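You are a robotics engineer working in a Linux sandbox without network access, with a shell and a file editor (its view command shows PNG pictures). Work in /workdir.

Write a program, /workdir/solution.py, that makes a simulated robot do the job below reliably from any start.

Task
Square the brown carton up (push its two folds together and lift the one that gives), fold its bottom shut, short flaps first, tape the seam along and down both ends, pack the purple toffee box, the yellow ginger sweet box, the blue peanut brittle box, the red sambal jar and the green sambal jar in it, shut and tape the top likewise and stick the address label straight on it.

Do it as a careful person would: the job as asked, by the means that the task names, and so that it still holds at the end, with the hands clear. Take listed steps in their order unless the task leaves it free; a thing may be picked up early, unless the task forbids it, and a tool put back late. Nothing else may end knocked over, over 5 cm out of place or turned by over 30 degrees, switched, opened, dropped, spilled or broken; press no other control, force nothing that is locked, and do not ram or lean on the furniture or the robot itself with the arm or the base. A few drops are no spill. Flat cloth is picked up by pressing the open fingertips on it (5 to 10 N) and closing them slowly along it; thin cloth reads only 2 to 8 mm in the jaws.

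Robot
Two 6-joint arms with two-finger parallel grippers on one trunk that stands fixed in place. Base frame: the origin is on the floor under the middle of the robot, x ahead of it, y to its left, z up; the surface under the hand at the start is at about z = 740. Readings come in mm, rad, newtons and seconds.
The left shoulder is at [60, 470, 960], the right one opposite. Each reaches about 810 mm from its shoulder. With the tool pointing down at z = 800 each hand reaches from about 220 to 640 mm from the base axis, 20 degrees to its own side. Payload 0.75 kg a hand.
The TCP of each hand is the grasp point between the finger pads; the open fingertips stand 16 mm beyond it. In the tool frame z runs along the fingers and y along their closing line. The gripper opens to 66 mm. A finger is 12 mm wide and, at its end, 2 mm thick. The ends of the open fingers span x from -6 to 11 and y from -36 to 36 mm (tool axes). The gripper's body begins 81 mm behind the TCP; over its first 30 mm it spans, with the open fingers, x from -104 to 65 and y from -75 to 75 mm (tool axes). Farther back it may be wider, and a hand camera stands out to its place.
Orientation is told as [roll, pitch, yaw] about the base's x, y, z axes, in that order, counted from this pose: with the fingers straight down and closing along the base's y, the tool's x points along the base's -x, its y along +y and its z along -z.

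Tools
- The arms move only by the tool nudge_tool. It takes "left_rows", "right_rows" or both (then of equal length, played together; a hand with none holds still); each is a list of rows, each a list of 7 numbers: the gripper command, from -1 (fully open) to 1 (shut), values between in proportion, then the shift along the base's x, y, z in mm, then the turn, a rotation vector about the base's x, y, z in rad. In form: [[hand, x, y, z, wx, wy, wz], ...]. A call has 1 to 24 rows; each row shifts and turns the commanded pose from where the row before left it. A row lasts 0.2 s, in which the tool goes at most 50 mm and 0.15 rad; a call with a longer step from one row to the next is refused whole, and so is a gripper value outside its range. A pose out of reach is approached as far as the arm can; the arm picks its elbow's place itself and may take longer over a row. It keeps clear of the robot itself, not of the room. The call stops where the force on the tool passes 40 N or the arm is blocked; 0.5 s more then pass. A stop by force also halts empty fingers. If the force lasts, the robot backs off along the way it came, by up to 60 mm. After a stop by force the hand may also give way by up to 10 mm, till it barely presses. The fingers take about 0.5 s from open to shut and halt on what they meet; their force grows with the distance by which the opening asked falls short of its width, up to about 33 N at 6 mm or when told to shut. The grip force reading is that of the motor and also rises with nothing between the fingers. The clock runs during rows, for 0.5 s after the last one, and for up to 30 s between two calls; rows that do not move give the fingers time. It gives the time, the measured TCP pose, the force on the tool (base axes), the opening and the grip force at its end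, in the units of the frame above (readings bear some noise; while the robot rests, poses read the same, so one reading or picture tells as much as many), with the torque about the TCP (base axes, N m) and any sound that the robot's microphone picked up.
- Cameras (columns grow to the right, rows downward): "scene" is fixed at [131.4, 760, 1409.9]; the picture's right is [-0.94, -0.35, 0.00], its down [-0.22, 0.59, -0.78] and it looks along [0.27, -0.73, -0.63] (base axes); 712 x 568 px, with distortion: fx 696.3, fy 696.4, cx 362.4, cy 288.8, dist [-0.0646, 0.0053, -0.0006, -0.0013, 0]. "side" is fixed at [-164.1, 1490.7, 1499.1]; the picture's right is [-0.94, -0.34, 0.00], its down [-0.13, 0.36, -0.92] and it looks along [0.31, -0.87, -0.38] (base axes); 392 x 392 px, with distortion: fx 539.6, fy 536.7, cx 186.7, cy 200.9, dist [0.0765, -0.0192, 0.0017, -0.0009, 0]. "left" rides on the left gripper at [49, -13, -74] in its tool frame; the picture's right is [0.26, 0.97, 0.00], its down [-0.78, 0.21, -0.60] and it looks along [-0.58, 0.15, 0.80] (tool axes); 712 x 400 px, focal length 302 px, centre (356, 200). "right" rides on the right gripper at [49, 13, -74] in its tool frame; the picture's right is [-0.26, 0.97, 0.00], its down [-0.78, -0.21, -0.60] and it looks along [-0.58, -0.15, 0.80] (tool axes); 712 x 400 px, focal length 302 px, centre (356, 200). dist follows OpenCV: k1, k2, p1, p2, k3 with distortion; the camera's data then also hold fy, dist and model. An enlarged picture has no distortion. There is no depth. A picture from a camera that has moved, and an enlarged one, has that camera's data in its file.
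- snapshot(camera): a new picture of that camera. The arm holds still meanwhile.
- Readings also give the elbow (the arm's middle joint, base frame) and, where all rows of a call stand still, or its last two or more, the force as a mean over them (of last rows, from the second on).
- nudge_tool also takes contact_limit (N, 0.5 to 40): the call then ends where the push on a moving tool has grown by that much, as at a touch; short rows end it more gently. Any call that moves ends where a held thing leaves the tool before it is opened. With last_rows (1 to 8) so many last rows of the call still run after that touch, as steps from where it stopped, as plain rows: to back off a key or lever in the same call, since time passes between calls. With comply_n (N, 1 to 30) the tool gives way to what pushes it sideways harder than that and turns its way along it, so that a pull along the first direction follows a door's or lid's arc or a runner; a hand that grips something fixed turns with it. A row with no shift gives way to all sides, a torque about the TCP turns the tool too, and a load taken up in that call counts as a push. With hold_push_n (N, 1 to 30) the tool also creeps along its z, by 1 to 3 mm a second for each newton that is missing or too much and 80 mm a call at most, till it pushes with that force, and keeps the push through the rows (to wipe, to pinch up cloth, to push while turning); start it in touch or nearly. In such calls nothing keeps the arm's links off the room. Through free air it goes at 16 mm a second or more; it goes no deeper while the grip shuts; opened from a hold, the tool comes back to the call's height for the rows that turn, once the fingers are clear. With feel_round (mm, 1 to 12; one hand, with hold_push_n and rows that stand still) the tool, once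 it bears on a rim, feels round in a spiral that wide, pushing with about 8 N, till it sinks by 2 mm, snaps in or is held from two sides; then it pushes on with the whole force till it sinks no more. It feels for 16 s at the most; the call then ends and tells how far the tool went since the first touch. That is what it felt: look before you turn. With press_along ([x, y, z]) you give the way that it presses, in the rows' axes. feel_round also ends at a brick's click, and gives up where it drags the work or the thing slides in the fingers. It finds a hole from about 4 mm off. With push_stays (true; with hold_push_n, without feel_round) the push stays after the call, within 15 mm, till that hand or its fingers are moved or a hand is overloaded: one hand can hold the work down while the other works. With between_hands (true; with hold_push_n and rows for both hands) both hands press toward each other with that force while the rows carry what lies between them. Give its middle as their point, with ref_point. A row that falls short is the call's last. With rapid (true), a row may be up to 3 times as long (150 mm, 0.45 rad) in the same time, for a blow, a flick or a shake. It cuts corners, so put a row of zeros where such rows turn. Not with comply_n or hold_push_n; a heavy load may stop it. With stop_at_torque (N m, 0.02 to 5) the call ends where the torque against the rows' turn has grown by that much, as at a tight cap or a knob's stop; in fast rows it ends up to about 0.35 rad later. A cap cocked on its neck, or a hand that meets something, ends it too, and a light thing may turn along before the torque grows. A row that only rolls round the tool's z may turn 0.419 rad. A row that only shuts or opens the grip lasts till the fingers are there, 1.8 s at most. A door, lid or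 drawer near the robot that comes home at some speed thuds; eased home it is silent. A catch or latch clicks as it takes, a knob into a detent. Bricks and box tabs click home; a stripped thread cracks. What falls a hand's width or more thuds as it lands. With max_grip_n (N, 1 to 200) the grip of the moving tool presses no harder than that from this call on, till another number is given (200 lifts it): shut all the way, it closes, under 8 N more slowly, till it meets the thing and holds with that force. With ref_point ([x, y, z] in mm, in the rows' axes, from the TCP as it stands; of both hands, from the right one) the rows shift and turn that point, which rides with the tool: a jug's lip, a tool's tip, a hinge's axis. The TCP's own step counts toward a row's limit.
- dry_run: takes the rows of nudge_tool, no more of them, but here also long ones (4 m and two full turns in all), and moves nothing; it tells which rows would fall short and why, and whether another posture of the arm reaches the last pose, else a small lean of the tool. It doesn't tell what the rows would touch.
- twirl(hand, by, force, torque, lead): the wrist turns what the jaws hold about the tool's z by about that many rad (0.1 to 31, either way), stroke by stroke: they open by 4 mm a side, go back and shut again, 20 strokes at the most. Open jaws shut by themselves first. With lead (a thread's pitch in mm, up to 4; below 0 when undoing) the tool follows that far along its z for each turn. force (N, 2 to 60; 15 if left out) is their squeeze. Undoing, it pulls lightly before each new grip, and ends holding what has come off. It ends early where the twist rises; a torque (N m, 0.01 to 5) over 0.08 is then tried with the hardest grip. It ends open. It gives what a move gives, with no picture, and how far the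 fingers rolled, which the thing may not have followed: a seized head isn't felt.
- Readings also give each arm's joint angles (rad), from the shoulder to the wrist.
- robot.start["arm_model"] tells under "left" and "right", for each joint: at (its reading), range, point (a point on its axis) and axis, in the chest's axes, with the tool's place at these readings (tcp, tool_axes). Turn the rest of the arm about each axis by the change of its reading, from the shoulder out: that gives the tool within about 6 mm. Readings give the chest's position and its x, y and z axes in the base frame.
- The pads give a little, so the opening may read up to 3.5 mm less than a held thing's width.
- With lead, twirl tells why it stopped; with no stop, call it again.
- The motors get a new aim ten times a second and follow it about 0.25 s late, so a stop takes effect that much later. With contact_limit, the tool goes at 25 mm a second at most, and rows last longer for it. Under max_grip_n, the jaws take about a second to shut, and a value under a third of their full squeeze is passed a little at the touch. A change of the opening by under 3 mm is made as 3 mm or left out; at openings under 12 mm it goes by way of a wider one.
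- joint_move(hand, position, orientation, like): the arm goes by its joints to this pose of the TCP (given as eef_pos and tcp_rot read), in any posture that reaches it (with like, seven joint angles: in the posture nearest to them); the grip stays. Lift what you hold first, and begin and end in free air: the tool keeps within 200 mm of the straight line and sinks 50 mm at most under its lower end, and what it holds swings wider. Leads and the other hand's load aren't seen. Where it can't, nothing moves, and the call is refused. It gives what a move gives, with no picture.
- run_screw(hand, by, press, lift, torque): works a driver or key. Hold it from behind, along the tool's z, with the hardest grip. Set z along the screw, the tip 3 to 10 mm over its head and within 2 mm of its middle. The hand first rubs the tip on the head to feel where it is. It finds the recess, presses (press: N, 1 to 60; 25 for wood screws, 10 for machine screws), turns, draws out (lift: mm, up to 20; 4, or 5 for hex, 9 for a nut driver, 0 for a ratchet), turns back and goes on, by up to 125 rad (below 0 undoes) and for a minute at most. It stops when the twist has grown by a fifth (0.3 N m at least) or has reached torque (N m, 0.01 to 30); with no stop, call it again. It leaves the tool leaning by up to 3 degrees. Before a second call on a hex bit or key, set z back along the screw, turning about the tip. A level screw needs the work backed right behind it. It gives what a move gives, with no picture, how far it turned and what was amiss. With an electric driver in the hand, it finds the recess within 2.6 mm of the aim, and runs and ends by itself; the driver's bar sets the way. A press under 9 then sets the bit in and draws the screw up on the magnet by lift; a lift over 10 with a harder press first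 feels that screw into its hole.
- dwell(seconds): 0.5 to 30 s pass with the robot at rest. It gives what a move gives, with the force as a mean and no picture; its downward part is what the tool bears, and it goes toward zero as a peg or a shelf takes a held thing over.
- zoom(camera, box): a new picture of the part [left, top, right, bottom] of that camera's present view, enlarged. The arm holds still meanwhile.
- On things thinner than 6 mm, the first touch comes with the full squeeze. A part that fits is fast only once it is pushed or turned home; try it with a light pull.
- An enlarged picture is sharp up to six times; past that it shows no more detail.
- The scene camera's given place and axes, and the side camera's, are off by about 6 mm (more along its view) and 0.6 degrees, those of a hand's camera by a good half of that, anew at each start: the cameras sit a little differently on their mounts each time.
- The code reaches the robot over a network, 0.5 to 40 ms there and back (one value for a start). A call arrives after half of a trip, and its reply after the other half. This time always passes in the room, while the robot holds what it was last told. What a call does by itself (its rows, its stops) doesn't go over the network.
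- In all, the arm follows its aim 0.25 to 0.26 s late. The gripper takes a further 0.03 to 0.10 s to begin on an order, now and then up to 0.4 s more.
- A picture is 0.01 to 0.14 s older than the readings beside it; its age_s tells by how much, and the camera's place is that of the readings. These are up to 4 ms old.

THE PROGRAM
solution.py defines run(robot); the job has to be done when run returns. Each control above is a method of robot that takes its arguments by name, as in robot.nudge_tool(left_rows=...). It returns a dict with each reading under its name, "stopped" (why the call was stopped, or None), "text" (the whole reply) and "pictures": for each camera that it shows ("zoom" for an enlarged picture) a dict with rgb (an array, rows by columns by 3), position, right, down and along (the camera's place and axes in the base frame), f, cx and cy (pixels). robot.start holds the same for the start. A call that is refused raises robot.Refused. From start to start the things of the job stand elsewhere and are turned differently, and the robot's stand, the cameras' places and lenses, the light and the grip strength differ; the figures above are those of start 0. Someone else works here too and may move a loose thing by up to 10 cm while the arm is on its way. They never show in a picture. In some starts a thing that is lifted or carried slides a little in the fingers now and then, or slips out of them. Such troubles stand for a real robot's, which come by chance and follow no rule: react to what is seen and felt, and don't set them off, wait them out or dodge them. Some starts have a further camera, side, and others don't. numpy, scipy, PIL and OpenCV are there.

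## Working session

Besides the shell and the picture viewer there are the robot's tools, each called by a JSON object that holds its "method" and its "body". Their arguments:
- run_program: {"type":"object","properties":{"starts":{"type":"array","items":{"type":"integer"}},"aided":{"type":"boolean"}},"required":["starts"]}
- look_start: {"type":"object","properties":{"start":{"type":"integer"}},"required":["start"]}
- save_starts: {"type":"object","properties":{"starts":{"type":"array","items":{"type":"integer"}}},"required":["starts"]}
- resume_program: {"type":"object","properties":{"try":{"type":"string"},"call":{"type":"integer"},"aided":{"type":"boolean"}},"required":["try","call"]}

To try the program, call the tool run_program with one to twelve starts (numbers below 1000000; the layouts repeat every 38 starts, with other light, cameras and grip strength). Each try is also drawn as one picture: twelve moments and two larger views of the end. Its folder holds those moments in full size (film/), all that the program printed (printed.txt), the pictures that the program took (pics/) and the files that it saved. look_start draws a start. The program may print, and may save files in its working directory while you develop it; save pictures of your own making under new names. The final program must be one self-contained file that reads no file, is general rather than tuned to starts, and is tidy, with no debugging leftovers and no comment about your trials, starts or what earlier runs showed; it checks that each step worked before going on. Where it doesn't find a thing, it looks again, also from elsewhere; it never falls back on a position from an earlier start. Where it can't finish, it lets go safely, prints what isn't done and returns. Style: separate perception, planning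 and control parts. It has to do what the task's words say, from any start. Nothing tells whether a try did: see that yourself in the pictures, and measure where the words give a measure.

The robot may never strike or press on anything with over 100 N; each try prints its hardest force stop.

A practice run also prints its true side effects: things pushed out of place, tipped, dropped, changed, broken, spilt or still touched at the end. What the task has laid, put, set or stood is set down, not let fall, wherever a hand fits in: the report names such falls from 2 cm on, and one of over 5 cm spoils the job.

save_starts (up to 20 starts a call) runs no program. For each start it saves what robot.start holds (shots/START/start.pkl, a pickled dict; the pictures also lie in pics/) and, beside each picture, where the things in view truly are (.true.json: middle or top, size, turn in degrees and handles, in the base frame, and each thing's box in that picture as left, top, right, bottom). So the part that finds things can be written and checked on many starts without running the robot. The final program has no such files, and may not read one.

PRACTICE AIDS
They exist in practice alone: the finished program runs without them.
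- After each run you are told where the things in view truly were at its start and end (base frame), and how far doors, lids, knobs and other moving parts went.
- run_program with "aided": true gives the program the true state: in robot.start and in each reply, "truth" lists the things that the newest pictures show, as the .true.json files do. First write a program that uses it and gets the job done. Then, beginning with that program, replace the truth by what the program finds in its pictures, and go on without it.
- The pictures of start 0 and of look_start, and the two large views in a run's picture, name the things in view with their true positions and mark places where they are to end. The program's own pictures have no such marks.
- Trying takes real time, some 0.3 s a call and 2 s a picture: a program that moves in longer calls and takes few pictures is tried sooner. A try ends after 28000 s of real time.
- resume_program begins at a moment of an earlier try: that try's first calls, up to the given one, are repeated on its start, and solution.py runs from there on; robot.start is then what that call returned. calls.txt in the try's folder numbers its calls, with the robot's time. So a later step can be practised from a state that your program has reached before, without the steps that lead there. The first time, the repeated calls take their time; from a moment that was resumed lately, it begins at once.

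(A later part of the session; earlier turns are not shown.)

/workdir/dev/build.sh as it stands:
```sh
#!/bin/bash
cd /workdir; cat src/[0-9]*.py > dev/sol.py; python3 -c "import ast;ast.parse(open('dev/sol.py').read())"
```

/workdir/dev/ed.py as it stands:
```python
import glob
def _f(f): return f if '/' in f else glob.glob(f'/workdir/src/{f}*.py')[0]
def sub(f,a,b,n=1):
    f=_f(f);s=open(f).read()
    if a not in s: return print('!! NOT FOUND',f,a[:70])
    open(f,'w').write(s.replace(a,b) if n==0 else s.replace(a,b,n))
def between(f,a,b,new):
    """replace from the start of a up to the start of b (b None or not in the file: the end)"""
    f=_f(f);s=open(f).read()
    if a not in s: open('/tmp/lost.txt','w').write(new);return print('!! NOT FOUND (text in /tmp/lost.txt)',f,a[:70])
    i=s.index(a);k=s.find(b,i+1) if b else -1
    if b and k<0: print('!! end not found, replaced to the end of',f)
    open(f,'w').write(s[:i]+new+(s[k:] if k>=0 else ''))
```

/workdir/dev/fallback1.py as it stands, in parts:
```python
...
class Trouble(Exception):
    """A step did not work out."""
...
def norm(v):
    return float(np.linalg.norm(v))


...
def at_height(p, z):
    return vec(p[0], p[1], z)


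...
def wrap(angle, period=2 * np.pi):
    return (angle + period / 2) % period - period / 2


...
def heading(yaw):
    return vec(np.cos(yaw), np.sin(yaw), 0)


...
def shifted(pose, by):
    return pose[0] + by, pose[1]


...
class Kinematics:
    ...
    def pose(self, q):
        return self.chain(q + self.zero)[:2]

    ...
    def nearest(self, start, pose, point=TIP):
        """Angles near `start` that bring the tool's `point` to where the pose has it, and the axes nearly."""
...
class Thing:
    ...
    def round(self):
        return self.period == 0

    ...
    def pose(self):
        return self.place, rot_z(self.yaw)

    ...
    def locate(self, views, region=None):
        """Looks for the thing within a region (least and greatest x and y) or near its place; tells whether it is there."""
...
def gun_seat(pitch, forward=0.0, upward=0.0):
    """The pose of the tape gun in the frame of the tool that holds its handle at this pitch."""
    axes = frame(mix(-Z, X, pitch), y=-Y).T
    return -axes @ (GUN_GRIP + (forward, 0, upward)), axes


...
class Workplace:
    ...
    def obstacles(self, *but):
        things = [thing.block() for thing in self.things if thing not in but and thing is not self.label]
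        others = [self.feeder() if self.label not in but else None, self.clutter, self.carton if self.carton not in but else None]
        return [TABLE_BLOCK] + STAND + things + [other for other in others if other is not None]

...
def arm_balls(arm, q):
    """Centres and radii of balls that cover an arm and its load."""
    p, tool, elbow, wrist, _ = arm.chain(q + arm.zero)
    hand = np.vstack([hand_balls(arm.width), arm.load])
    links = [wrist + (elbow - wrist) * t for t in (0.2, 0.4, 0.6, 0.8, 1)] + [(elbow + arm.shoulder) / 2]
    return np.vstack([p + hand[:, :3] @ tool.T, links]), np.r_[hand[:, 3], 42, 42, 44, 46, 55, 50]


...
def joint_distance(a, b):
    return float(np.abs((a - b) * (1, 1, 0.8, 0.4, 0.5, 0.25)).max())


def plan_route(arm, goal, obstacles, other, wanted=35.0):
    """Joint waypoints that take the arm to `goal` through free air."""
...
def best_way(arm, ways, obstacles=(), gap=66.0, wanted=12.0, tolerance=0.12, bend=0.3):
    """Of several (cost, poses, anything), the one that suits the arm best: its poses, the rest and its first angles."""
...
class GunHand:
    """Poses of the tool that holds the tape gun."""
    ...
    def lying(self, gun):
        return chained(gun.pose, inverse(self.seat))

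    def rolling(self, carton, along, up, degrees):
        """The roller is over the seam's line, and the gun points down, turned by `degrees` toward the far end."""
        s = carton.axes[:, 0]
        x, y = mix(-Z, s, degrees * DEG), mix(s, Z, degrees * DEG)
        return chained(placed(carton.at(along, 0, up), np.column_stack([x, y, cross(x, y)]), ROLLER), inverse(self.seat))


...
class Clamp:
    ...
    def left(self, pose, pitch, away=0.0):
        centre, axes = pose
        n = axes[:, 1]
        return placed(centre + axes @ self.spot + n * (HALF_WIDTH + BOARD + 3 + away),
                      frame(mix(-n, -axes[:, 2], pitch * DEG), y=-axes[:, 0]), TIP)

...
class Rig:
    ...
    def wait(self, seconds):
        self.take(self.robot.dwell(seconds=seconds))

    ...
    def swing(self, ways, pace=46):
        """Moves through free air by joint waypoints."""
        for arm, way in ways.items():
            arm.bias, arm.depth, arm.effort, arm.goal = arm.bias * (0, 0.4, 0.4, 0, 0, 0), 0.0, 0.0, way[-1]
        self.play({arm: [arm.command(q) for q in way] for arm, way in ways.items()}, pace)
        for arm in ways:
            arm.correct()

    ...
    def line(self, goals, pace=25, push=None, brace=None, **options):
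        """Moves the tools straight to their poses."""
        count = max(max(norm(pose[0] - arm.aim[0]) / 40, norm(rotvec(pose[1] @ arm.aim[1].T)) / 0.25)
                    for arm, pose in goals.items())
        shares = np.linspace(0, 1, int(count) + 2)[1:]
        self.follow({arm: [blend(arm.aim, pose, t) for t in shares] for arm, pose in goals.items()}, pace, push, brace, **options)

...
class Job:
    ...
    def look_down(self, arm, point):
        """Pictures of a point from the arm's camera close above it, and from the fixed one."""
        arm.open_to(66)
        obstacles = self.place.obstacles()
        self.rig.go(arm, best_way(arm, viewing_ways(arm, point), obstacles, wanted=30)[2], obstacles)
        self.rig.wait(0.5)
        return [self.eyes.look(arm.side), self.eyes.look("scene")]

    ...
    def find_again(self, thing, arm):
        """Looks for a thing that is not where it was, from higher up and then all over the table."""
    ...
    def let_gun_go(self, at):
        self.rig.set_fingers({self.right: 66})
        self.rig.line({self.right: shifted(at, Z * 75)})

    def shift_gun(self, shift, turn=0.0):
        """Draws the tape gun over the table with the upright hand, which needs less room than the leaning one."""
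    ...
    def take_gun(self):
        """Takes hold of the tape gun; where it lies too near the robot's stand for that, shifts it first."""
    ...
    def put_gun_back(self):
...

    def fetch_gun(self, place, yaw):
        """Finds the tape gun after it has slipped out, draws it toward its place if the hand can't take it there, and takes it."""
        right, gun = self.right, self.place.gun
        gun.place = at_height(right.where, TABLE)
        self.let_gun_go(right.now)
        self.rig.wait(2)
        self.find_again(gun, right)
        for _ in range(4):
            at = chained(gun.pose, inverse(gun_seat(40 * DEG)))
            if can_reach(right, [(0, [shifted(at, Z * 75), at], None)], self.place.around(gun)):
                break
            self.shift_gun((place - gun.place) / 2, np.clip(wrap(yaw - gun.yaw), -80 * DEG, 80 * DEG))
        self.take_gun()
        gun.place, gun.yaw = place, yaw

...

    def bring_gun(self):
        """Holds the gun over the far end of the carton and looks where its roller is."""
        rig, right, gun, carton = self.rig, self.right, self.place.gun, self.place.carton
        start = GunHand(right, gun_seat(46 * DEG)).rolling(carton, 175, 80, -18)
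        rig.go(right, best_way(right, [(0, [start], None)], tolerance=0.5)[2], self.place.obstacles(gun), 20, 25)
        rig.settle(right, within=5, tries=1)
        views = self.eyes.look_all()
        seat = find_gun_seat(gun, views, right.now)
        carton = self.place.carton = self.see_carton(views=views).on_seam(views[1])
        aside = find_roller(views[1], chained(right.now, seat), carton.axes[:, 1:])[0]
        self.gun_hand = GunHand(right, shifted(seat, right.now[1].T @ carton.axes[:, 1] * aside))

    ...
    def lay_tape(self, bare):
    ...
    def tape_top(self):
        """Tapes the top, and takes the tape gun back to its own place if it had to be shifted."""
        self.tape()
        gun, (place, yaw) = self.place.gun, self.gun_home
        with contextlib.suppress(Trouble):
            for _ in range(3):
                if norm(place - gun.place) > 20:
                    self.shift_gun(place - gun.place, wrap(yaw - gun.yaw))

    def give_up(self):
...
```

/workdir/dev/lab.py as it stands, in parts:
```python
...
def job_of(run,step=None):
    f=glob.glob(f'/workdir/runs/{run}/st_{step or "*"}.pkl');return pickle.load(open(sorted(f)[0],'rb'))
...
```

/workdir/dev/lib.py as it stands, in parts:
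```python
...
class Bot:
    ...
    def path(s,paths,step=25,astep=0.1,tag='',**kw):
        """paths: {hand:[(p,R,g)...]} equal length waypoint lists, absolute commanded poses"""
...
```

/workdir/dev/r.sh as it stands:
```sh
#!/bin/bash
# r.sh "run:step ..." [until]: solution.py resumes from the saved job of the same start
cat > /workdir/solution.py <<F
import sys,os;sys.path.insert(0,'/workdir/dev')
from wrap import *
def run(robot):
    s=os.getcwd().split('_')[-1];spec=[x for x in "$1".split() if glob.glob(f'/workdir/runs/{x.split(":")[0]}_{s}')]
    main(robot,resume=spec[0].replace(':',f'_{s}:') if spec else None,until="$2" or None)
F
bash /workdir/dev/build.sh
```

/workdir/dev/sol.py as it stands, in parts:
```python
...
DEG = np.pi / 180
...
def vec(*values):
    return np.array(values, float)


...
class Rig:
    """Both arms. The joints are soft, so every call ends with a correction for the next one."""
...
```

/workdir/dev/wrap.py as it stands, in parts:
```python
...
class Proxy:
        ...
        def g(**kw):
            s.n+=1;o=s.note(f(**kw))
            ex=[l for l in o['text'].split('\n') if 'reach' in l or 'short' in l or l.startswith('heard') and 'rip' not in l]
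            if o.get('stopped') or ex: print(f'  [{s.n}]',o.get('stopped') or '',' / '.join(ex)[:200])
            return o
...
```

```bash
cd /workdir/dev; cat > ta.py <<'E'
from lab import *
import pickle
sol.DEV=sys.modules['wrap']
def prof(r,q0,way,seat):
    o=[]
    for a,b in zip([q0]+way,way):
        n=int(joint_distance(a,b)/0.2)+2
        o+=[int(100*(r.pose(q)[1]@seat[1])[2,2]) for q in np.linspace(a,b,n)]+['|']
    return ' '.join(map(str,o))
for s in (39,40,42,52,53,54,55,59,63):
    j,c,T=job_of(f'117_start{s}','shut_top');r=j.right;g=j.place.gun;C=j.place.carton;r.width=22
    H=GunHand(r,gun_seat(46*DEG));at=H.lying(g);ob=j.place.obstacles(g)
    r.q=best_way(r,[(0,[shifted(at,Z*75)],None)])[2];q0=r.q
    q1=best_way(r,[(0,[H.rolling(C,175,80,-18)],None)],tolerance=.5)[2]
    print(s,g.place[:2].round(),round(g.yaw/DEG),np.round(q0,1).tolist(),np.round(q1,1).tolist());print('  out',prof(r,q0,plan_route(r,q1,ob,arm_balls(j.left,j.left.q),20),H.seat))
    q=q1
    for sp in ((100,65,-4),(0,65,18),(-111,65,46),(-136,2,58),(-185,10,35),(-240,110,10)): q=r.nearest(q,H.rolling(C,*sp),r.point)
    r.q=q;q2=best_way(r,[(0,[shifted(at,Z*65),at],None)])[2]
    print('  back',np.round(q,1).tolist(),np.round(q2,1).tolist(),prof(r,q,plan_route(r,q2,ob,arm_balls(j.left,vec(0.686,0.5,1.019,0.742,1.286,-0.164)),20),H.seat))
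E
python3 ta.py
```

```text
39 [ 492. -495.] 3 [-0.2, 0.2, 2.5, 2.6, 0.4, 0.3] [0.2, 0.6, 1.0, 0.8, 1.3, -0.8]
  out 100 94 76 51 25 5 -3 0 |
  back [1.4, 0.3, 1.3, -0.6, 1.0, 0.6] [-0.2, 0.2, 2.5, 2.6, 0.4, 0.3] 0 8 20 35 50 66 80 91 97 99 | 99 99 99 99 100 |
40 [ 401. -490.] 14 [-0.5, 0.0, 2.7, 2.1, 0.6, 0.5] [0.2, 0.6, 0.9, 0.8, 1.2, -0.7]
  out 100 96 84 67 47 27 11 2 0 |
  back [1.4, 0.3, 1.3, -0.5, 1.0, 0.6] [-0.5, 0.1, 2.7, 2.2, 0.6, 0.4] 0 0 | 0 13 27 41 54 66 77 86 93 98 99 | 99 99 100 |
42 [ 441. -428.] 6 [0.0, 0.1, 2.7, 3.0, 0.4, 0.1] [0.2, 0.6, 0.9, 0.7, 1.2, -0.8]
  out 100 93 74 46 19 0 -7 0 |
  back [1.5, 0.2, 1.3, -0.6, 1.0, 0.6] [0.0, 0.1, 2.7, 3.0, 0.4, 0.1] 0 -3 -6 -9 -11 | -11 -12 -19 -24 -16 10 49 84 99 | 99 99 99 99 99 |
52 [ 405. -425.] 2 [0.1, -0.0, 2.8, -2.9, 0.5, -0.1] [0.3, 0.6, 1.0, 0.7, 1.1, -0.7]
  out 100 96 86 74 63 56 50 45 35 18 -4 | -4 -3 -2 0 |
  back [1.5, 0.4, 1.0, -0.6, 1.1, 0.6] [0.1, 0.1, 2.8, -3.0, 0.5, -0.1] 0 -1 -2 -2 | -2 2 13 16 5 | 5 0 0 10 25 45 65 83 95 99 | 99 99 99 100 |
53 [ 458. -454.] 4 [-0.0, 0.1, 2.6, 2.8, 0.4, 0.1] [0.2, 0.6, 0.9, 0.7, 1.2, -0.8]
  out 100 93 74 47 19 0 -6 0 |
  back [1.5, 0.2, 1.4, -0.6, 1.0, 0.6] [-0.0, 0.1, 2.6, 2.8, 0.4, 0.1] 0 -3 -6 -8 -10 | -10 -11 -20 -25 -17 8 47 83 99 | 99 99 99 100 |
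54 [ 405. -444.] 20 [-0.3, 0.0, 2.7, 2.1, 0.5, 0.4] [0.2, 0.5, 1.2, 0.7, 1.1, -0.8]
  out 100 99 99 | 99 95 83 64 42 21 6 0 |
  back [1.5, 0.3, 1.2, -0.7, 1.0, 0.7] [-0.3, 0.1, 2.7, 2.1, 0.5, 0.4] 0 0 0 | 0 14 29 42 55 67 78 87 94 98 99 | 99 99 100 |
55 [ 406. -482.] 5 [-0.3, 0.0, 2.8, 2.6, 0.5, 0.3] [0.2, 0.6, 1.0, 0.8, 1.2, -0.8]
  out 100 95 82 63 41 20 4 -2 0 |
  back [1.5, 0.3, 1.3, -0.6, 1.0, 0.6] [-0.3, 0.1, 2.8, 2.7, 0.5, 0.2] 0 8 20 34 50 66 80 91 97 99 | 99 99 99 99 100 |
59 [ 409. -375.] 2 [0.4, 0.0, 2.7, -2.5, 0.4, -0.3] [0.3, 0.4, 1.2, 0.8, 1.0, -0.7]
  out 100 96 88 78 68 59 50 38 21 0 | 0 -1 -1 0 |
  back [1.6, 0.6, 0.9, -0.6, 1.2, 0.6] [0.4, 0.1, 2.7, -2.5, 0.5, -0.2] 0 -5 -11 | -11 -15 -19 -23 -27 -30 -31 -31 | -31 -10 14 39 63 83 95 99 | 99 99 99 100 |
63 [ 408. -319.] 4 [0.6, 0.1, 2.7, -2.1, 0.5, -0.5] [0.3, 0.5, 1.1, 0.8, 1.1, -0.7]
  out 100 97 89 80 70 60 49 36 19 -1 | -1 -1 -1 0 |
  back [1.5, 0.5, 1.0, -0.5, 1.2, 0.6] [0.6, 0.1, 2.7, -2.2, 0.6, -0.4] 0 0 0 | 0 12 27 43 58 73 85 | 85 91 97 99 | 99 99 98 99 100 |
```

```bash
cd /workdir; cat > solution.py <<'E'
def run(robot):
    s=robot.start;print(s['right_eef_pos'],s['right_grip_width'],s['right_finger_force'])
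    for rep in range(3):
        for rows in ([[1,0,0,15,0,0,0]]*5,[[1,0,0,0,0,0,0]]*10,[[1,0,0,-15,0,0,0]]*5):
            o=robot.nudge_tool(right_rows=rows);print(o['time'],o['stopped'],o['right_eef_pos'],o['right_grip_width'],o['right_finger_force'],[l for l in o['text'].split('\n') if 'heard' in l])
        if o['right_grip_width']<5: break
E
```

```text
(no output)
```

{"method": "resume_program", "body": {"try": "120_start65", "call": 390, "aided": true}}

```text
start 65: the program ran to its end; ended at 616 s after 3 calls; force stops 1, the hardest at 40 N; side effects: none; picture: runs/122_start65/film.png
truly, at the start (base frame, mm): brown carton middle [339.0, -8.0, 742.0], turned -89.0 degrees; purple toffee box middle [328.0, 332.0, 756.0], turned -118.0 degrees; brown carton inside top [294.0, -9.0, 828.0], turned -89.0 degrees; yellow ginger sweet box middle [577.0, 68.0, 755.0], turned 116.0 degrees; blue peanut brittle box middle [609.0, 189.0, 757.0], turned -152.0 degrees; red sambal jar middle [327.0, 185.0, 770.0], turned -138.0 degrees; green sambal jar middle [441.0, 231.0, 770.0], turned 144.0 degrees; address label middle [738.0, -374.0, 815.0], turned -90.0 degrees; brown carton left wall middle [339.0, 27.0, 749.0], turned to 2.0 degrees (shut 90.0, open 0.0); brown carton left bottom flap middle [249.0, 26.0, 749.0], turned to 0.0 degrees (shut 90.0, open 0.0); brown carton back bottom flap middle [247.0, -179.0, 752.0], turned to 0.0 degrees (shut 90.0, open 0.0); brown carton front bottom flap middle [245.0, -9.0, 742.0], turned to 0.0 degrees (shut 90.0, open 0.0); brown carton back wall middle [341.0, -178.0, 752.0], turned to 178.0 degrees (shut 90.0, open 0.0); brown carton left top flap middle [428.0, 28.0, 749.0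], turned to 0.0 degrees (shut 90.0, open 0.0); brown carton right bottom flap middle [252.0, -214.0, 745.0], turned to -0.0 degrees (shut 90.0, open 0.0); brown carton right wall middle [342.0, -213.0, 745.0], turned to 2.0 degrees (shut 90.0, open 0.0)
truly, at the end (base frame, mm): brown carton middle [338.0, -161.0, 876.0], turned -36.0 degrees; purple toffee box middle [340.0, 397.0, 756.0], turned -180.0 degrees; brown carton inside top [389.0, -91.0, 921.0], turned -36.0 degrees; yellow ginger sweet box middle [355.0, 487.0, 755.0], turned 180.0 degrees; blue peanut brittle box middle [537.0, 436.0, 757.0], turned -91.0 degrees; red sambal jar middle [449.0, 469.0, 770.0], turned 179.0 degrees; green sambal jar middle [520.0, 318.0, 770.0], turned 145.0 degrees; address label middle [738.0, -374.0, 815.0], turned -90.0 degrees; brown carton back bottom flap middle [419.0, -59.0, 927.0], turned to 90.3 degrees (shut 90.0, open 0.0); red tape gun middle [461.0, -457.0, 769.0], turned -20.0 degrees; brown carton left bottom flap middle [327.0, -48.0, 923.0], turned to 90.7 degrees (shut 90.0, open 0.0); brown carton back wall middle [445.0, -24.0, 876.0], turned to 92.2 degrees (shut 90.0, open 0.0); brown carton front bottom flap middle [363.0, -126.0, 927.0], turned to 90.3 degrees (shut 90.0, open 0.0); brown carton right bottom flap middle [456.0, -137.0, 923.0], turned to 90.9 degrees (shut 90.0, open 0.0); brown carton left wall middle [293.0, -21.0, 876.0], turned to 87.8 degrees (shut 90.0, open 0.0); brown carton back top flap middle [445.0, -23.0, 783.0], turned to -0.7 degrees (shut 90.0, open 0.0)
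truly, parts that move: brown carton left wall turns from 90 (shut) to 0 (open) degrees: 2 at the start, 2 to 87.8 on the way, 87.8 at the end; brown carton left bottom flap turns from 90 (shut) to 0 (open) degrees: 0 at the start, 0 to 90.7 on the way, 90.7 at the end; brown carton back bottom flap turns from 90 (shut) to 0 (open) degrees: 0 at the start, 0 to 90.3 on the way, 90.3 at the end; brown carton front bottom flap turns from 90 (shut) to 0 (open) degrees: 0 at the start, 0 to 90.3 on the way, 90.3 at the end; brown carton back wall turns from 90 (shut) to 0 (open) degrees: 178 at the start, 92.2 to 178 on the way, 92.2 at the end; brown carton left top flap turns from 90 (shut) to 0 (open) degrees: 0 at the start, 0 to 0 on the way, 0 at the end; brown carton right bottom flap turns from 90 (shut) to 0 (open) degrees: -0 at the start, -0 to 90.9 on the way, 90.9 at the end; brown carton right wall turns from 90 (shut) to 0 (open) degrees: 2 at the start, 2 to 87.8 on the way, 87.8 at the end
[393.2, -536.9, 762.9] 0.0 26.2
611.9 None [393.8, -537.9, 832.9] 0.0 25.3 []
614.5 None [393.5, -537.7, 833.2] 0.0 26.4 []
616.0 None [392.5, -537.0, 762.7] 0.0 25.3 []
```

```bash
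cd /workdir; cat > solution.py <<'E'
import sys;sys.path.insert(0,'/workdir/dev')
from wrap import *
def run(robot):
    sol.DEV=sys.modules['wrap'];rig=Rig(robot);r=rig.right;r.grip=1.0;rig.left.grip=1.0
    def tell(tag):
        o=robot.snapshot(camera='right');g=[t for t in o['truth'] if 'gun' in t['name']];p,A=r.now
        print(tag,round(o['time']),p.round(),r.width,[(np.round((vec(*t['centre'])-p)@A),np.round((vec(*t['handles'][0])-p)@A)) for t in g],rig.heard)
    tell('start');q0=r.q.copy();H=GunHand(r,gun_seat(46*DEG));print(gun_seat(46*DEG)[0])
    rig.wait(8);tell('waited')
    q1=vec(-0.52,0.2,2.5,1.75,0.66,0.58)
    try:
        for t in np.linspace(0,1,7)[1:]:
            rig.swing({r:[q0+(q1-q0)*t]},25);tell(round(t,2))
        rig.wait(10);tell('waited')
    except Trouble as e: print(e);tell('lost')
E
```

```text
(no output)
```

{"method": "resume_program", "body": {"try": "120_start65", "call": 304, "aided": true}}

```text
start 65: the program crashed; ended at 471 s after 3 calls; force stops 0; side effects: paket gun is still touched; picture: runs/123_start65/film.png
truly, at the start (base frame, mm): brown carton middle [339.0, -8.0, 742.0], turned -89.0 degrees; purple toffee box middle [328.0, 332.0, 756.0], turned -118.0 degrees; brown carton inside top [294.0, -9.0, 828.0], turned -89.0 degrees; yellow ginger sweet box middle [577.0, 68.0, 755.0], turned 116.0 degrees; blue peanut brittle box middle [609.0, 189.0, 757.0], turned -152.0 degrees; red sambal jar middle [327.0, 185.0, 770.0], turned -138.0 degrees; green sambal jar middle [441.0, 231.0, 770.0], turned 144.0 degrees; address label middle [738.0, -374.0, 815.0], turned -90.0 degrees; brown carton left wall middle [339.0, 27.0, 749.0], turned to 2.0 degrees (shut 90.0, open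 0.0); brown carton left bottom flap middle [249.0, 26.0, 749.0], turned to 0.0 degrees (shut 90.0, open 0.0); brown carton back bottom flap middle [247.0, -179.0, 752.0], turned to 0.0 degrees (shut 90.0, open 0.0); brown carton front bottom flap middle [245.0, -9.0, 742.0], turned to 0.0 degrees (shut 90.0, open 0.0); brown carton back wall middle [341.0, -178.0, 752.0], turned to 178.0 degrees (shut 90.0, open 0.0); brown carton left top flap middle [428.0, 28.0, 749.0], turned to 0.0 degrees (shut 90.0, open 0.0); brown carton right bottom flap middle [252.0, -214.0, 745.0], turned to -0.0 degrees (shut 90.0, open 0.0); brown carton right wall middle [342.0, -213.0, 745.0], turned to 2.0 degrees (shut 90.0, open 0.0)
truly, at the end (base frame, mm): brown carton middle [338.0, -161.0, 876.0], turned -36.0 degrees; purple toffee box middle [340.0, 397.0, 756.0], turned -180.0 degrees; brown carton inside top [389.0, -91.0, 921.0], turned -36.0 degrees; yellow ginger sweet box middle [355.0, 487.0, 755.0], turned 180.0 degrees; blue peanut brittle box middle [537.0, 436.0, 757.0], turned -91.0 degrees; red sambal jar middle [449.0, 469.0, 770.0], turned 179.0 degrees; green sambal jar middle [520.0, 318.0, 770.0], turned 145.0 degrees; address label middle [738.0, -374.0, 815.0], turned -90.0 degrees; red tape gun middle [450.0, -514.0, 1095.0], turned 17.0 degrees; brown carton back bottom flap middle [419.0, -59.0, 927.0], turned to 90.3 degrees (shut 90.0, open 0.0); brown carton back wall middle [445.0, -24.0, 876.0], turned to 92.2 degrees (shut 90.0, open 0.0); brown carton left bottom flap middle [327.0, -48.0, 923.0], turned to 90.7 degrees (shut 90.0, open 0.0); brown carton front bottom flap middle [363.0, -126.0, 927.0], turned to 90.3 degrees (shut 90.0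, open 0.0); brown carton right bottom flap middle [456.0, -137.0, 923.0], turned to 90.9 degrees (shut 90.0, open 0.0); brown carton left wall middle [293.0, -21.0, 876.0], turned to 87.8 degrees (shut 90.0, open 0.0); brown carton back top flap middle [445.0, -23.0, 783.0], turned to -0.7 degrees (shut 90.0, open 0.0)
truly, parts that move: brown carton left wall turns from 90 (shut) to 0 (open) degrees: 2 at the start, 2 to 135 on the way, 87.8 at the end; brown carton left bottom flap turns from 90 (shut) to 0 (open) degrees: 0 at the start, 0 to 149.6 on the way, 90.7 at the end; brown carton back bottom flap turns from 90 (shut) to 0 (open) degrees: 0 at the start, -2.1 to 90.3 on the way, 90.3 at the end; brown carton front bottom flap turns from 90 (shut) to 0 (open) degrees: 0 at the start, -1.7 to 90.4 on the way, 90.3 at the end; brown carton back wall turns from 90 (shut) to 0 (open) degrees: 178 at the start, 45 to 178 on the way, 92.2 at the end; brown carton left top flap turns from 90 (shut) to 0 (open) degrees: 0 at the start, 0 to 0 on the way, 0 at the end; brown carton right bottom flap turns from 90 (shut) to 0 (open) degrees: -0 at the start, -0 to 148.1 on the way, 90.9 at the end; brown carton right wall turns from 90 (shut) to 0 (open) degrees: 2 at the start, 2 to 135 on the way, 87.8 at the end
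Traceback (most recent call last):
  File "solution.py", line 8, in run
    tell('start');q0=r.q.copy();H=GunHand(r,gun_seat(46*DEG));print(gun_seat(46*DEG)[0])
    ~~~~^^^^^^^^^
  File "solution.py", line 7, in tell
    print(tag,round(o['time']),p.round(),r.width,[(np.round((vec(*t['centre'])-p)@A),np.round((vec(*t['handles'][0])-p)@A)) for t in g],rig.heard)
                    ~^^^^^^^^
KeyError: 'time'
```

```bash
cd /workdir; sed -i "s/round(o\['time'\]),//" solution.py
```

```text
(no output)
```

{"method": "resume_program", "body": {"try": "120_start65", "call": 304, "aided": true}}

```text
start 65: the program ran to its end; ended at 496 s after 19 calls; force stops 0; side effects: paket gun is still touched; picture: runs/124_start65/film.png
truly, at the start (base frame, mm): brown carton middle [339.0, -8.0, 742.0], turned -89.0 degrees; purple toffee box middle [328.0, 332.0, 756.0], turned -118.0 degrees; brown carton inside top [294.0, -9.0, 828.0], turned -89.0 degrees; yellow ginger sweet box middle [577.0, 68.0, 755.0], turned 116.0 degrees; blue peanut brittle box middle [609.0, 189.0, 757.0], turned -152.0 degrees; red sambal jar middle [327.0, 185.0, 770.0], turned -138.0 degrees; green sambal jar middle [441.0, 231.0, 770.0], turned 144.0 degrees; address label middle [738.0, -374.0, 815.0], turned -90.0 degrees; brown carton left wall middle [339.0, 27.0, 749.0], turned to 2.0 degrees (shut 90.0, open 0.0); brown carton left bottom flap middle [249.0, 26.0, 749.0], turned to 0.0 degrees (shut 90.0, open 0.0); brown carton back bottom flap middle [247.0, -179.0, 752.0], turned to 0.0 degrees (shut 90.0, open 0.0); brown carton front bottom flap middle [245.0, -9.0, 742.0], turned to 0.0 degrees (shut 90.0, open 0.0); brown carton back wall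 middle [341.0, -178.0, 752.0], turned to 178.0 degrees (shut 90.0, open 0.0); brown carton left top flap middle [428.0, 28.0, 749.0], turned to 0.0 degrees (shut 90.0, open 0.0); brown carton right bottom flap middle [252.0, -214.0, 745.0], turned to -0.0 degrees (shut 90.0, open 0.0); brown carton right wall middle [342.0, -213.0, 745.0], turned to 2.0 degrees (shut 90.0, open 0.0)
truly, at the end (base frame, mm): brown carton middle [338.0, -161.0, 876.0], turned -36.0 degrees; purple toffee box middle [340.0, 397.0, 756.0], turned -180.0 degrees; brown carton inside top [389.0, -91.0, 921.0], turned -36.0 degrees; yellow ginger sweet box middle [355.0, 487.0, 755.0], turned 180.0 degrees; blue peanut brittle box middle [537.0, 436.0, 757.0], turned -91.0 degrees; red sambal jar middle [449.0, 469.0, 770.0], turned 179.0 degrees; green sambal jar middle [520.0, 318.0, 770.0], turned 145.0 degrees; address label middle [738.0, -374.0, 815.0], turned -90.0 degrees; red tape gun middle [443.0, -509.0, 844.0], turned 22.0 degrees; brown carton back bottom flap middle [419.0, -59.0, 927.0], turned to 90.3 degrees (shut 90.0, open 0.0); brown carton left bottom flap middle [327.0, -48.0, 923.0], turned to 90.7 degrees (shut 90.0, open 0.0); brown carton back wall middle [445.0, -24.0, 876.0], turned to 92.2 degrees (shut 90.0, open 0.0); brown carton front bottom flap middle [363.0, -126.0, 927.0], turned to 90.3 degrees (shut 90.0, open 0.0); brown carton right bottom flap middle [456.0, -137.0, 923.0], turned to 90.9 degrees (shut 90.0, open 0.0); brown carton left wall middle [293.0, -21.0, 876.0], turned to 87.8 degrees (shut 90.0, open 0.0); brown carton back top flap middle [445.0, -23.0, 783.0], turned to -0.7 degrees (shut 90.0, open 0.0)
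truly, parts that move: brown carton left wall turns from 90 (shut) to 0 (open) degrees: 2 at the start, 2 to 87.8 on the way, 87.8 at the end; brown carton left bottom flap turns from 90 (shut) to 0 (open) degrees: 0 at the start, 0 to 90.7 on the way, 90.7 at the end; brown carton back bottom flap turns from 90 (shut) to 0 (open) degrees: 0 at the start, 0 to 90.3 on the way, 90.3 at the end; brown carton front bottom flap turns from 90 (shut) to 0 (open) degrees: 0 at the start, 0 to 90.3 on the way, 90.3 at the end; brown carton back wall turns from 90 (shut) to 0 (open) degrees: 178 at the start, 92.2 to 178 on the way, 92.2 at the end; brown carton left top flap turns from 90 (shut) to 0 (open) degrees: 0 at the start, 0 to 0 on the way, 0 at the end; brown carton right bottom flap turns from 90 (shut) to 0 (open) degrees: -0 at the start, -0 to 90.9 on the way, 90.9 at the end; brown carton right wall turns from 90 (shut) to 0 (open) degrees: 2 at the start, 2 to 2 on the way, 2 at the end
start [ 412. -539. 1081.] 21.8 [(array([ 39., -12.,  24.]), array([-23.,   3., -46.]))] 
[ 13.3 -17.   48.3]
waited [ 411. -539. 1080.] 21.8 [(array([ 39., -11.,  25.]), array([-23.,   3., -46.]))] 
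0.17 [ 425. -533. 1045.] 21.8 [(array([40., -9., 24.]), array([-23.,   4., -46.]))] 
0.33 [ 436. -530. 1005.] 21.8 [(array([39., -8., 24.]), array([-24.,   5., -46.]))] 
0.5 [ 438. -530.  965.] 21.8 [(array([38., -7., 24.]), array([-24.,   7., -47.]))] 
0.67 [ 436. -530.  923.] 21.8 [(array([37., -5., 24.]), array([-25.,   8., -47.]))] 
0.83 [ 427. -530.  880.] 21.8 [(array([35., -4., 24.]), array([-26.,   8., -47.]))] 
1.0 [ 408. -530.  838.] 21.8 [(array([34., -3., 26.]), array([-27.,   8., -47.]))] 
waited [ 407. -530.  836.] 21.8 [(array([34., -4., 26.]), array([-27.,   8., -46.]))]
```

```bash
cd /workdir/dev; cat > /tmp/e.py <<'E'
from ed import *
between('56','''    def fetch_gun''','''    def bring_gun''','''    def draw_gun_to(self, place, yaw):
        gun = self.place.gun
        for _ in range(5):
            turn = wrap(yaw - gun.yaw)
            if norm(place - gun.place) < 20 and abs(turn) < 8 * DEG:
                return
            share = min(1.0, 80 * DEG / (abs(turn) + 1e-6))
            self.shift_gun((place - gun.place) * share, turn * share)
        raise Trouble("the tape gun could not be drawn to its place")

    def find_fallen_gun(self):
        right, gun = self.right, self.place.gun
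        gun.place = at_height(right.where, TABLE) - heading(gun.yaw) * ROLLER[0] * (right.point is not TIP)
        self.let_gun_go(right.now)
        self.rig.wait(2)
        if not gun.locate(self.look_down(right, gun.place + Z * 110)):
            self.find_again(gun, right)

    def use_gun(self, bare):
        """Picks the tape gun up, makes a pass with it and puts it back. If it slips out, it is first drawn to where it lay."""
        gun, home = self.place.gun, None
        for _ in range(6):
            self.take_gun()
            home = home or (gun.place, gun.yaw)
            with contextlib.suppress(Slip):
                self.rig.line({self.right: shifted(self.right.aim, Z * 75)}, 15)
                self.lay_tape(bare)
                bare = []
                return self.put_gun_back()
            try:
                self.find_fallen_gun()
                self.draw_gun_to(*home)
            except Trouble as trouble:
                print("The tape gun has slipped out of the hand and is not back at its place:", trouble)
            if not bare:
                return
        raise Trouble("the tape gun does not stay in the hand")

''')
sub('56','''        gun.place = at_height(right.where, TABLE) - heading(gun.yaw) * ROLLER[0] * (right.point is not TIP)
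''','''        gun.place = at_height(right.where, TABLE) + heading(gun.yaw) * 30
''')
sub('90','''        gun, (place, yaw) = self.place.gun, self.gun_home
        with contextlib.suppress(Trouble):
            for _ in range(3):
                if norm(place - gun.place) > 20:
                    self.shift_gun(place - gun.place, wrap(yaw - gun.yaw))
''','''        with contextlib.suppress(Trouble):
            self.draw_gun_to(*self.gun_home)
''')
E
PYTHONPATH=.:$PYTHONPATH python3 /tmp/e.py; cd ..; bash dev/r.sh ""; cat dev/s.sh
```

```text
#!/bin/bash
# s.sh RUN: one short summary per start
for d in /workdir/runs/$1_start*; do echo "--- $(basename $d): $(grep -E '^== ' $d/log.txt | awk '{printf "%s:%s ",$2,($3=="call"?$4:$3)}') $(grep -E '^== ' $d/log.txt | grep -o 'real [0-9]*' | tail -1)"; grep -E "^(FAIL|  SLIP|  seen|  \[[0-9]+\] +(stop|left|right))" $d/log.txt | sed 's/(the readings.*//; s/; the commanded.*//; s/out of reach, approached as far as the arm can//' | cut -c1-${2:-230} | tail -${3:-8}; done
```

{"method": "run_program", "body": {"starts": [65,68,69,72,75,48,50,64,66,70,71,53], "aided": true}}

```text
start 65: the program ran to its end; ended at 1015 s after 783 calls; force stops 0; side effects: none; picture: runs/125_start65/film.png
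truly, at the start (base frame, mm): brown carton middle [339.0, -8.0, 742.0], turned -89.0 degrees; purple toffee box middle [328.0, 332.0, 756.0], turned -118.0 degrees; brown carton inside top [294.0, -9.0, 828.0], turned -89.0 degrees; yellow ginger sweet box middle [577.0, 68.0, 755.0], turned 116.0 degrees; blue peanut brittle box middle [609.0, 189.0, 757.0], turned -152.0 degrees; red sambal jar middle [327.0, 185.0, 770.0], turned -138.0 degrees; green sambal jar middle [441.0, 231.0, 770.0], turned 144.0 degrees; address label middle [738.0, -374.0, 815.0], turned -90.0 degrees; brown carton left wall middle [339.0, 27.0, 749.0], turned to 2.0 degrees (shut 90.0, open 0.0); brown carton left bottom flap middle [249.0, 26.0, 749.0], turned to 0.0 degrees (shut 90.0, open 0.0); brown carton back bottom flap middle [247.0, -179.0, 752.0], turned to 0.0 degrees (shut 90.0, open 0.0); brown carton front bottom flap middle [245.0, -9.0, 742.0], turned to 0.0 degrees (shut 90.0, open 0.0); brown carton back wall middle [341.0, -178.0, 752.0], turned to 178.0 degrees (shut 90.0, open 0.0); brown carton left top flap middle [428.0, 28.0, 749.0], turned to 0.0 degrees (shut 90.0, open 0.0); brown carton right bottom flap middle [252.0, -214.0, 745.0], turned to -0.0 degrees (shut 90.0, open 0.0); brown carton right wall middle [342.0, -213.0, 745.0], turned to 2.0 degrees (shut 90.0, open 0.0)
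truly, at the end (base frame, mm): brown carton middle [349.0, -165.0, 792.0], turned 142.0 degrees; purple toffee box middle [424.0, -62.0, 763.0], turned -35.0 degrees; brown carton inside top [402.0, -96.0, 748.0], turned 142.0 degrees; yellow ginger sweet box middle [417.0, -46.0, 794.0], turned 145.0 degrees; blue peanut brittle box middle [374.0, -128.0, 765.0], turned 142.0 degrees; red sambal jar middle [361.0, 3.0, 777.0], turned -173.0 degrees; green sambal jar middle [301.0, -80.0, 777.0], turned 173.0 degrees; address label middle [378.0, -128.0, 845.0], turned 51.0 degrees; red tape gun middle [438.0, -523.0, 769.0], turned 12.0 degrees; brown carton front top flap middle [375.0, -131.0, 843.0], turned to 90.3 degrees (shut 90.0, open 0.0); brown carton left top flap middle [460.0, -144.0, 839.0], turned to 90.5 degrees (shut 90.0, open 0.0); brown carton left wall middle [496.0, -169.0, 792.0], turned to 87.7 degrees (shut 90.0, open 0.0); brown carton back top flap middle [423.0, -58.0, 843.0], turned to 90.2 degrees (shut 90.0, open 0.0); brown carton right top flap middle [338.0, -45.0, 839.0], turned to 90.0 degrees (shut 90.0, open 0.0); brown carton front bottom flap middle [375.0, -131.0, 742.0], turned to 90.0 degrees (shut 90.0, open 0.0); brown carton left bottom flap middle [460.0, -144.0, 745.0], turned to 89.7 degrees (shut 90.0, open 0.0)
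truly, parts that move: brown carton left wall turns from 90 (shut) to 0 (open) degrees: 2 at the start, 2 to 135 on the way, 87.7 at the end; brown carton left bottom flap turns from 90 (shut) to 0 (open) degrees: 0 at the start, 0 to 151.4 on the way, 89.7 at the end; brown carton back bottom flap turns from 90 (shut) to 0 (open) degrees: 0 at the start, -1.5 to 90.3 on the way, 90 at the end; brown carton front bottom flap turns from 90 (shut) to 0 (open) degrees: 0 at the start, -0.6 to 90.3 on the way, 90 at the end; brown carton back wall turns from 90 (shut) to 0 (open) degrees: 178 at the start, 45 to 178 on the way, 92.3 at the end; brown carton left top flap turns from 90 (shut) to 0 (open) degrees: 0 at the start, 0 to 149.4 on the way, 90.5 at the end; brown carton right bottom flap turns from 90 (shut) to 0 (open) degrees: -0 at the start, -0 to 146.6 on the way, 89.7 at the end; brown carton right wall turns from 90 (shut) to 0 (open) degrees: 2 at the start, 2 to 135 on the way, 87.7 at the end

start 68: the program ran to its end; ended at 1040 s after 786 calls; force stops 0; side effects: none; picture: runs/125_start68/film.png
truly, at the start (base frame, mm): brown carton middle [384.0, -43.0, 742.0], turned -93.0 degrees; purple toffee box middle [474.0, 166.0, 756.0], turned -17.0 degrees; brown carton inside top [340.0, -41.0, 828.0], turned -93.0 degrees; yellow ginger sweet box middle [488.0, 290.0, 755.0], turned 34.0 degrees; blue peanut brittle box middle [630.0, 230.0, 757.0], turned -94.0 degrees; red sambal jar middle [295.0, 144.0, 770.0], turned 180.0 degrees; green sambal jar middle [334.0, 244.0, 770.0], turned 92.0 degrees; address label middle [615.0, -385.0, 815.0], turned -114.0 degrees; brown carton back bottom flap middle [282.0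, -208.0, 752.0], turned to 0.0 degrees (shut 90.0, open 0.0); brown carton front bottom flap middle [290.0, -38.0, 742.0], turned to 0.0 degrees (shut 90.0, open 0.0); brown carton left bottom flap middle [296.0, -4.0, 749.0], turned to 0.0 degrees (shut 90.0, open 0.0); brown carton back wall middle [375.0, -213.0, 752.0], turned to 178.0 degrees (shut 90.0, open 0.0); brown carton right bottom flap middle [284.0, -243.0, 745.0], turned to -0.0 degrees (shut 90.0, open 0.0); brown carton left wall middle [386.0, -8.0, 749.0], turned to 2.0 degrees (shut 90.0, open 0.0); brown carton right wall middle [373.0, -248.0, 745.0], turned to 2.0 degrees (shut 90.0, open 0.0); brown carton back top flap middle [469.0, -218.0, 752.0], turned to 0.0 degrees (shut 90.0, open 0.0)
truly, at the end (base frame, mm): brown carton middle [354.0, -161.0, 792.0], turned 143.0 degrees; purple toffee box middle [426.0, -58.0, 763.0], turned 145.0 degrees; brown carton inside top [406.0, -91.0, 748.0], turned 143.0 degrees; yellow ginger sweet box middle [417.0, -43.0, 794.0], turned 145.0 degrees; blue peanut brittle box middle [379.0, -126.0, 765.0], turned -37.0 degrees; red sambal jar middle [366.0, 6.0, 777.0], turned -108.0 degrees; green sambal jar middle [313.0, -70.0, 777.0], turned 59.0 degrees; address label middle [371.0, -120.0, 845.0], turned 54.0 degrees; red tape gun middle [379.0, -459.0, 769.0], turned -4.0 degrees; brown carton front top flap middle [380.0, -126.0, 843.0], turned to 90.3 degrees (shut 90.0, open 0.0); brown carton left top flap middle [465.0, -138.0, 839.0], turned to 90.0 degrees (shut 90.0, open 0.0); brown carton left wall middle [501.0, -162.0, 792.0], turned to 87.7 degrees (shut 90.0, open 0.0); label feeder middle [639.0, -395.0, 777.0], turned -114.0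 degrees; brown carton back top flap middle [427.0, -52.0, 843.0], turned to 90.2 degrees (shut 90.0, open 0.0); brown carton front bottom flap middle [380.0, -126.0, 742.0], turned to 90.0 degrees (shut 90.0, open 0.0); brown carton right top flap middle [341.0, -41.0, 839.0], turned to 90.0 degrees (shut 90.0, open 0.0)
truly, parts that move: brown carton back bottom flap turns from 90 (shut) to 0 (open) degrees: 0 at the start, -2.2 to 90.3 on the way, 90 at the end; brown carton front bottom flap turns from 90 (shut) to 0 (open) degrees: 0 at the start, 0 to 90.3 on the way, 90 at the end; brown carton left bottom flap turns from 90 (shut) to 0 (open) degrees: 0 at the start, 0 to 147.5 on the way, 89.7 at the end; brown carton back wall turns from 90 (shut) to 0 (open) degrees: 178 at the start, 45 to 178 on the way, 92.3 at the end; brown carton right bottom flap turns from 90 (shut) to 0 (open) degrees: -0 at the start, -0 to 146.5 on the way, 89.7 at the end; brown carton left wall turns from 90 (shut) to 0 (open) degrees: 2 at the start, 2 to 135 on the way, 87.7 at the end; brown carton right wall turns from 90 (shut) to 0 (open) degrees: 2 at the start, 2 to 135 on the way, 87.7 at the end; brown carton back top flap turns from 90 (shut) to 0 (open) degrees: 0 at the start, -1.8 to 90.3 on the way, 90.2 at the end

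start 69: the program ran to its end; ended at 992 s after 756 calls; force stops 0; side effects: none; picture: runs/125_start69/film.png
truly, at the start (base frame, mm): purple toffee box middle [391.0, 408.0, 756.0], turned 49.0 degrees; brown carton inside top [300.0, 27.0, 828.0], turned -93.0 degrees; yellow ginger sweet box middle [430.0, 277.0, 755.0], turned -89.0 degrees; blue peanut brittle box middle [312.0, 236.0, 757.0], turned -160.0 degrees; red sambal jar middle [547.0, 40.0, 770.0], turned 94.0 degrees; green sambal jar middle [287.0, 412.0, 770.0], turned -29.0 degrees; address label middle [645.0, -306.0, 815.0], turned -123.0 degrees; red tape gun middle [367.0, -347.0, 769.0], turned 17.0 degrees; brown carton left top flap middle [437.0, 54.0, 749.0], turned to 0.0 degrees (shut 90.0, open 0.0); brown carton left wall middle [347.0, 60.0, 749.0], turned to 2.0 degrees (shut 90.0, open 0.0); brown carton front top flap middle [438.0, 19.0, 742.0], turned to 0.0 degrees (shut 90.0, open 0.0); brown carton left bottom flap middle [257.0, 65.0, 749.0], turned to 0.0 degrees (shut 90.0, open 0.0); carton leaflet middle [730.0, 87.0, 873.0], turned -81.0 degrees
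truly, at the end (base frame, mm): brown carton middle [345.0, -122.0, 792.0], turned 143.0 degrees; purple toffee box middle [420.0, -22.0, 763.0], turned -35.0 degrees; brown carton inside top [398.0, -53.0, 748.0], turned 143.0 degrees; yellow ginger sweet box middle [411.0, -4.0, 794.0], turned -35.0 degrees; blue peanut brittle box middle [370.0, -86.0, 765.0], turned 144.0 degrees; red sambal jar middle [359.0, 47.0, 777.0], turned -33.0 degrees; green sambal jar middle [295.0, -37.0, 777.0], turned -46.0 degrees; address label middle [370.0, -89.0, 846.0], turned 54.0 degrees; red tape gun middle [367.0, -347.0, 769.0], turned 16.0 degrees; brown carton front top flap middle [371.0, -88.0, 843.0], turned to 90.2 degrees (shut 90.0, open 0.0); brown carton left top flap middle [457.0, -100.0, 838.0], turned to 91.2 degrees (shut 90.0, open 0.0); brown carton left wall middle [492.0, -125.0, 792.0], turned to 87.7 degrees (shut 90.0, open 0.0)
truly, parts that move: brown carton left top flap turns from 90 (shut) to 0 (open) degrees: 0 at the start, 0 to 150.7 on the way, 91.2 at the end; brown carton left wall turns from 90 (shut) to 0 (open) degrees: 2 at the start, 2 to 135 on the way, 87.7 at the end; brown carton front top flap turns from 90 (shut) to 0 (open) degrees: 0 at the start, 0 to 90.3 on the way, 90.2 at the end; brown carton left bottom flap turns from 90 (shut) to 0 (open) degrees: 0 at the start, 0 to 145.8 on the way, 89.7 at the end; brown carton front bottom flap turns from 90 (shut) to 0 (open) degrees: 0 at the start, -1.8 to 90.3 on the way, 90 at the end; brown carton back top flap turns from 90 (shut) to 0 (open) degrees: 0 at the start, -2.1 to 90.3 on the way, 90.1 at the end; brown carton back wall turns from 90 (shut) to 0 (open) degrees: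 178 at the start, 45 to 178 on the way, 92.3 at the end; brown carton right top flap turns from 90 (shut) to 0 (open) degrees: -0 at the start, -0 to 94.1 on the way, 89.9 at the end

start 72: the program ran to its end; ended at 951 s after 731 calls; force stops 0; side effects: none; picture: runs/125_start72/film.png
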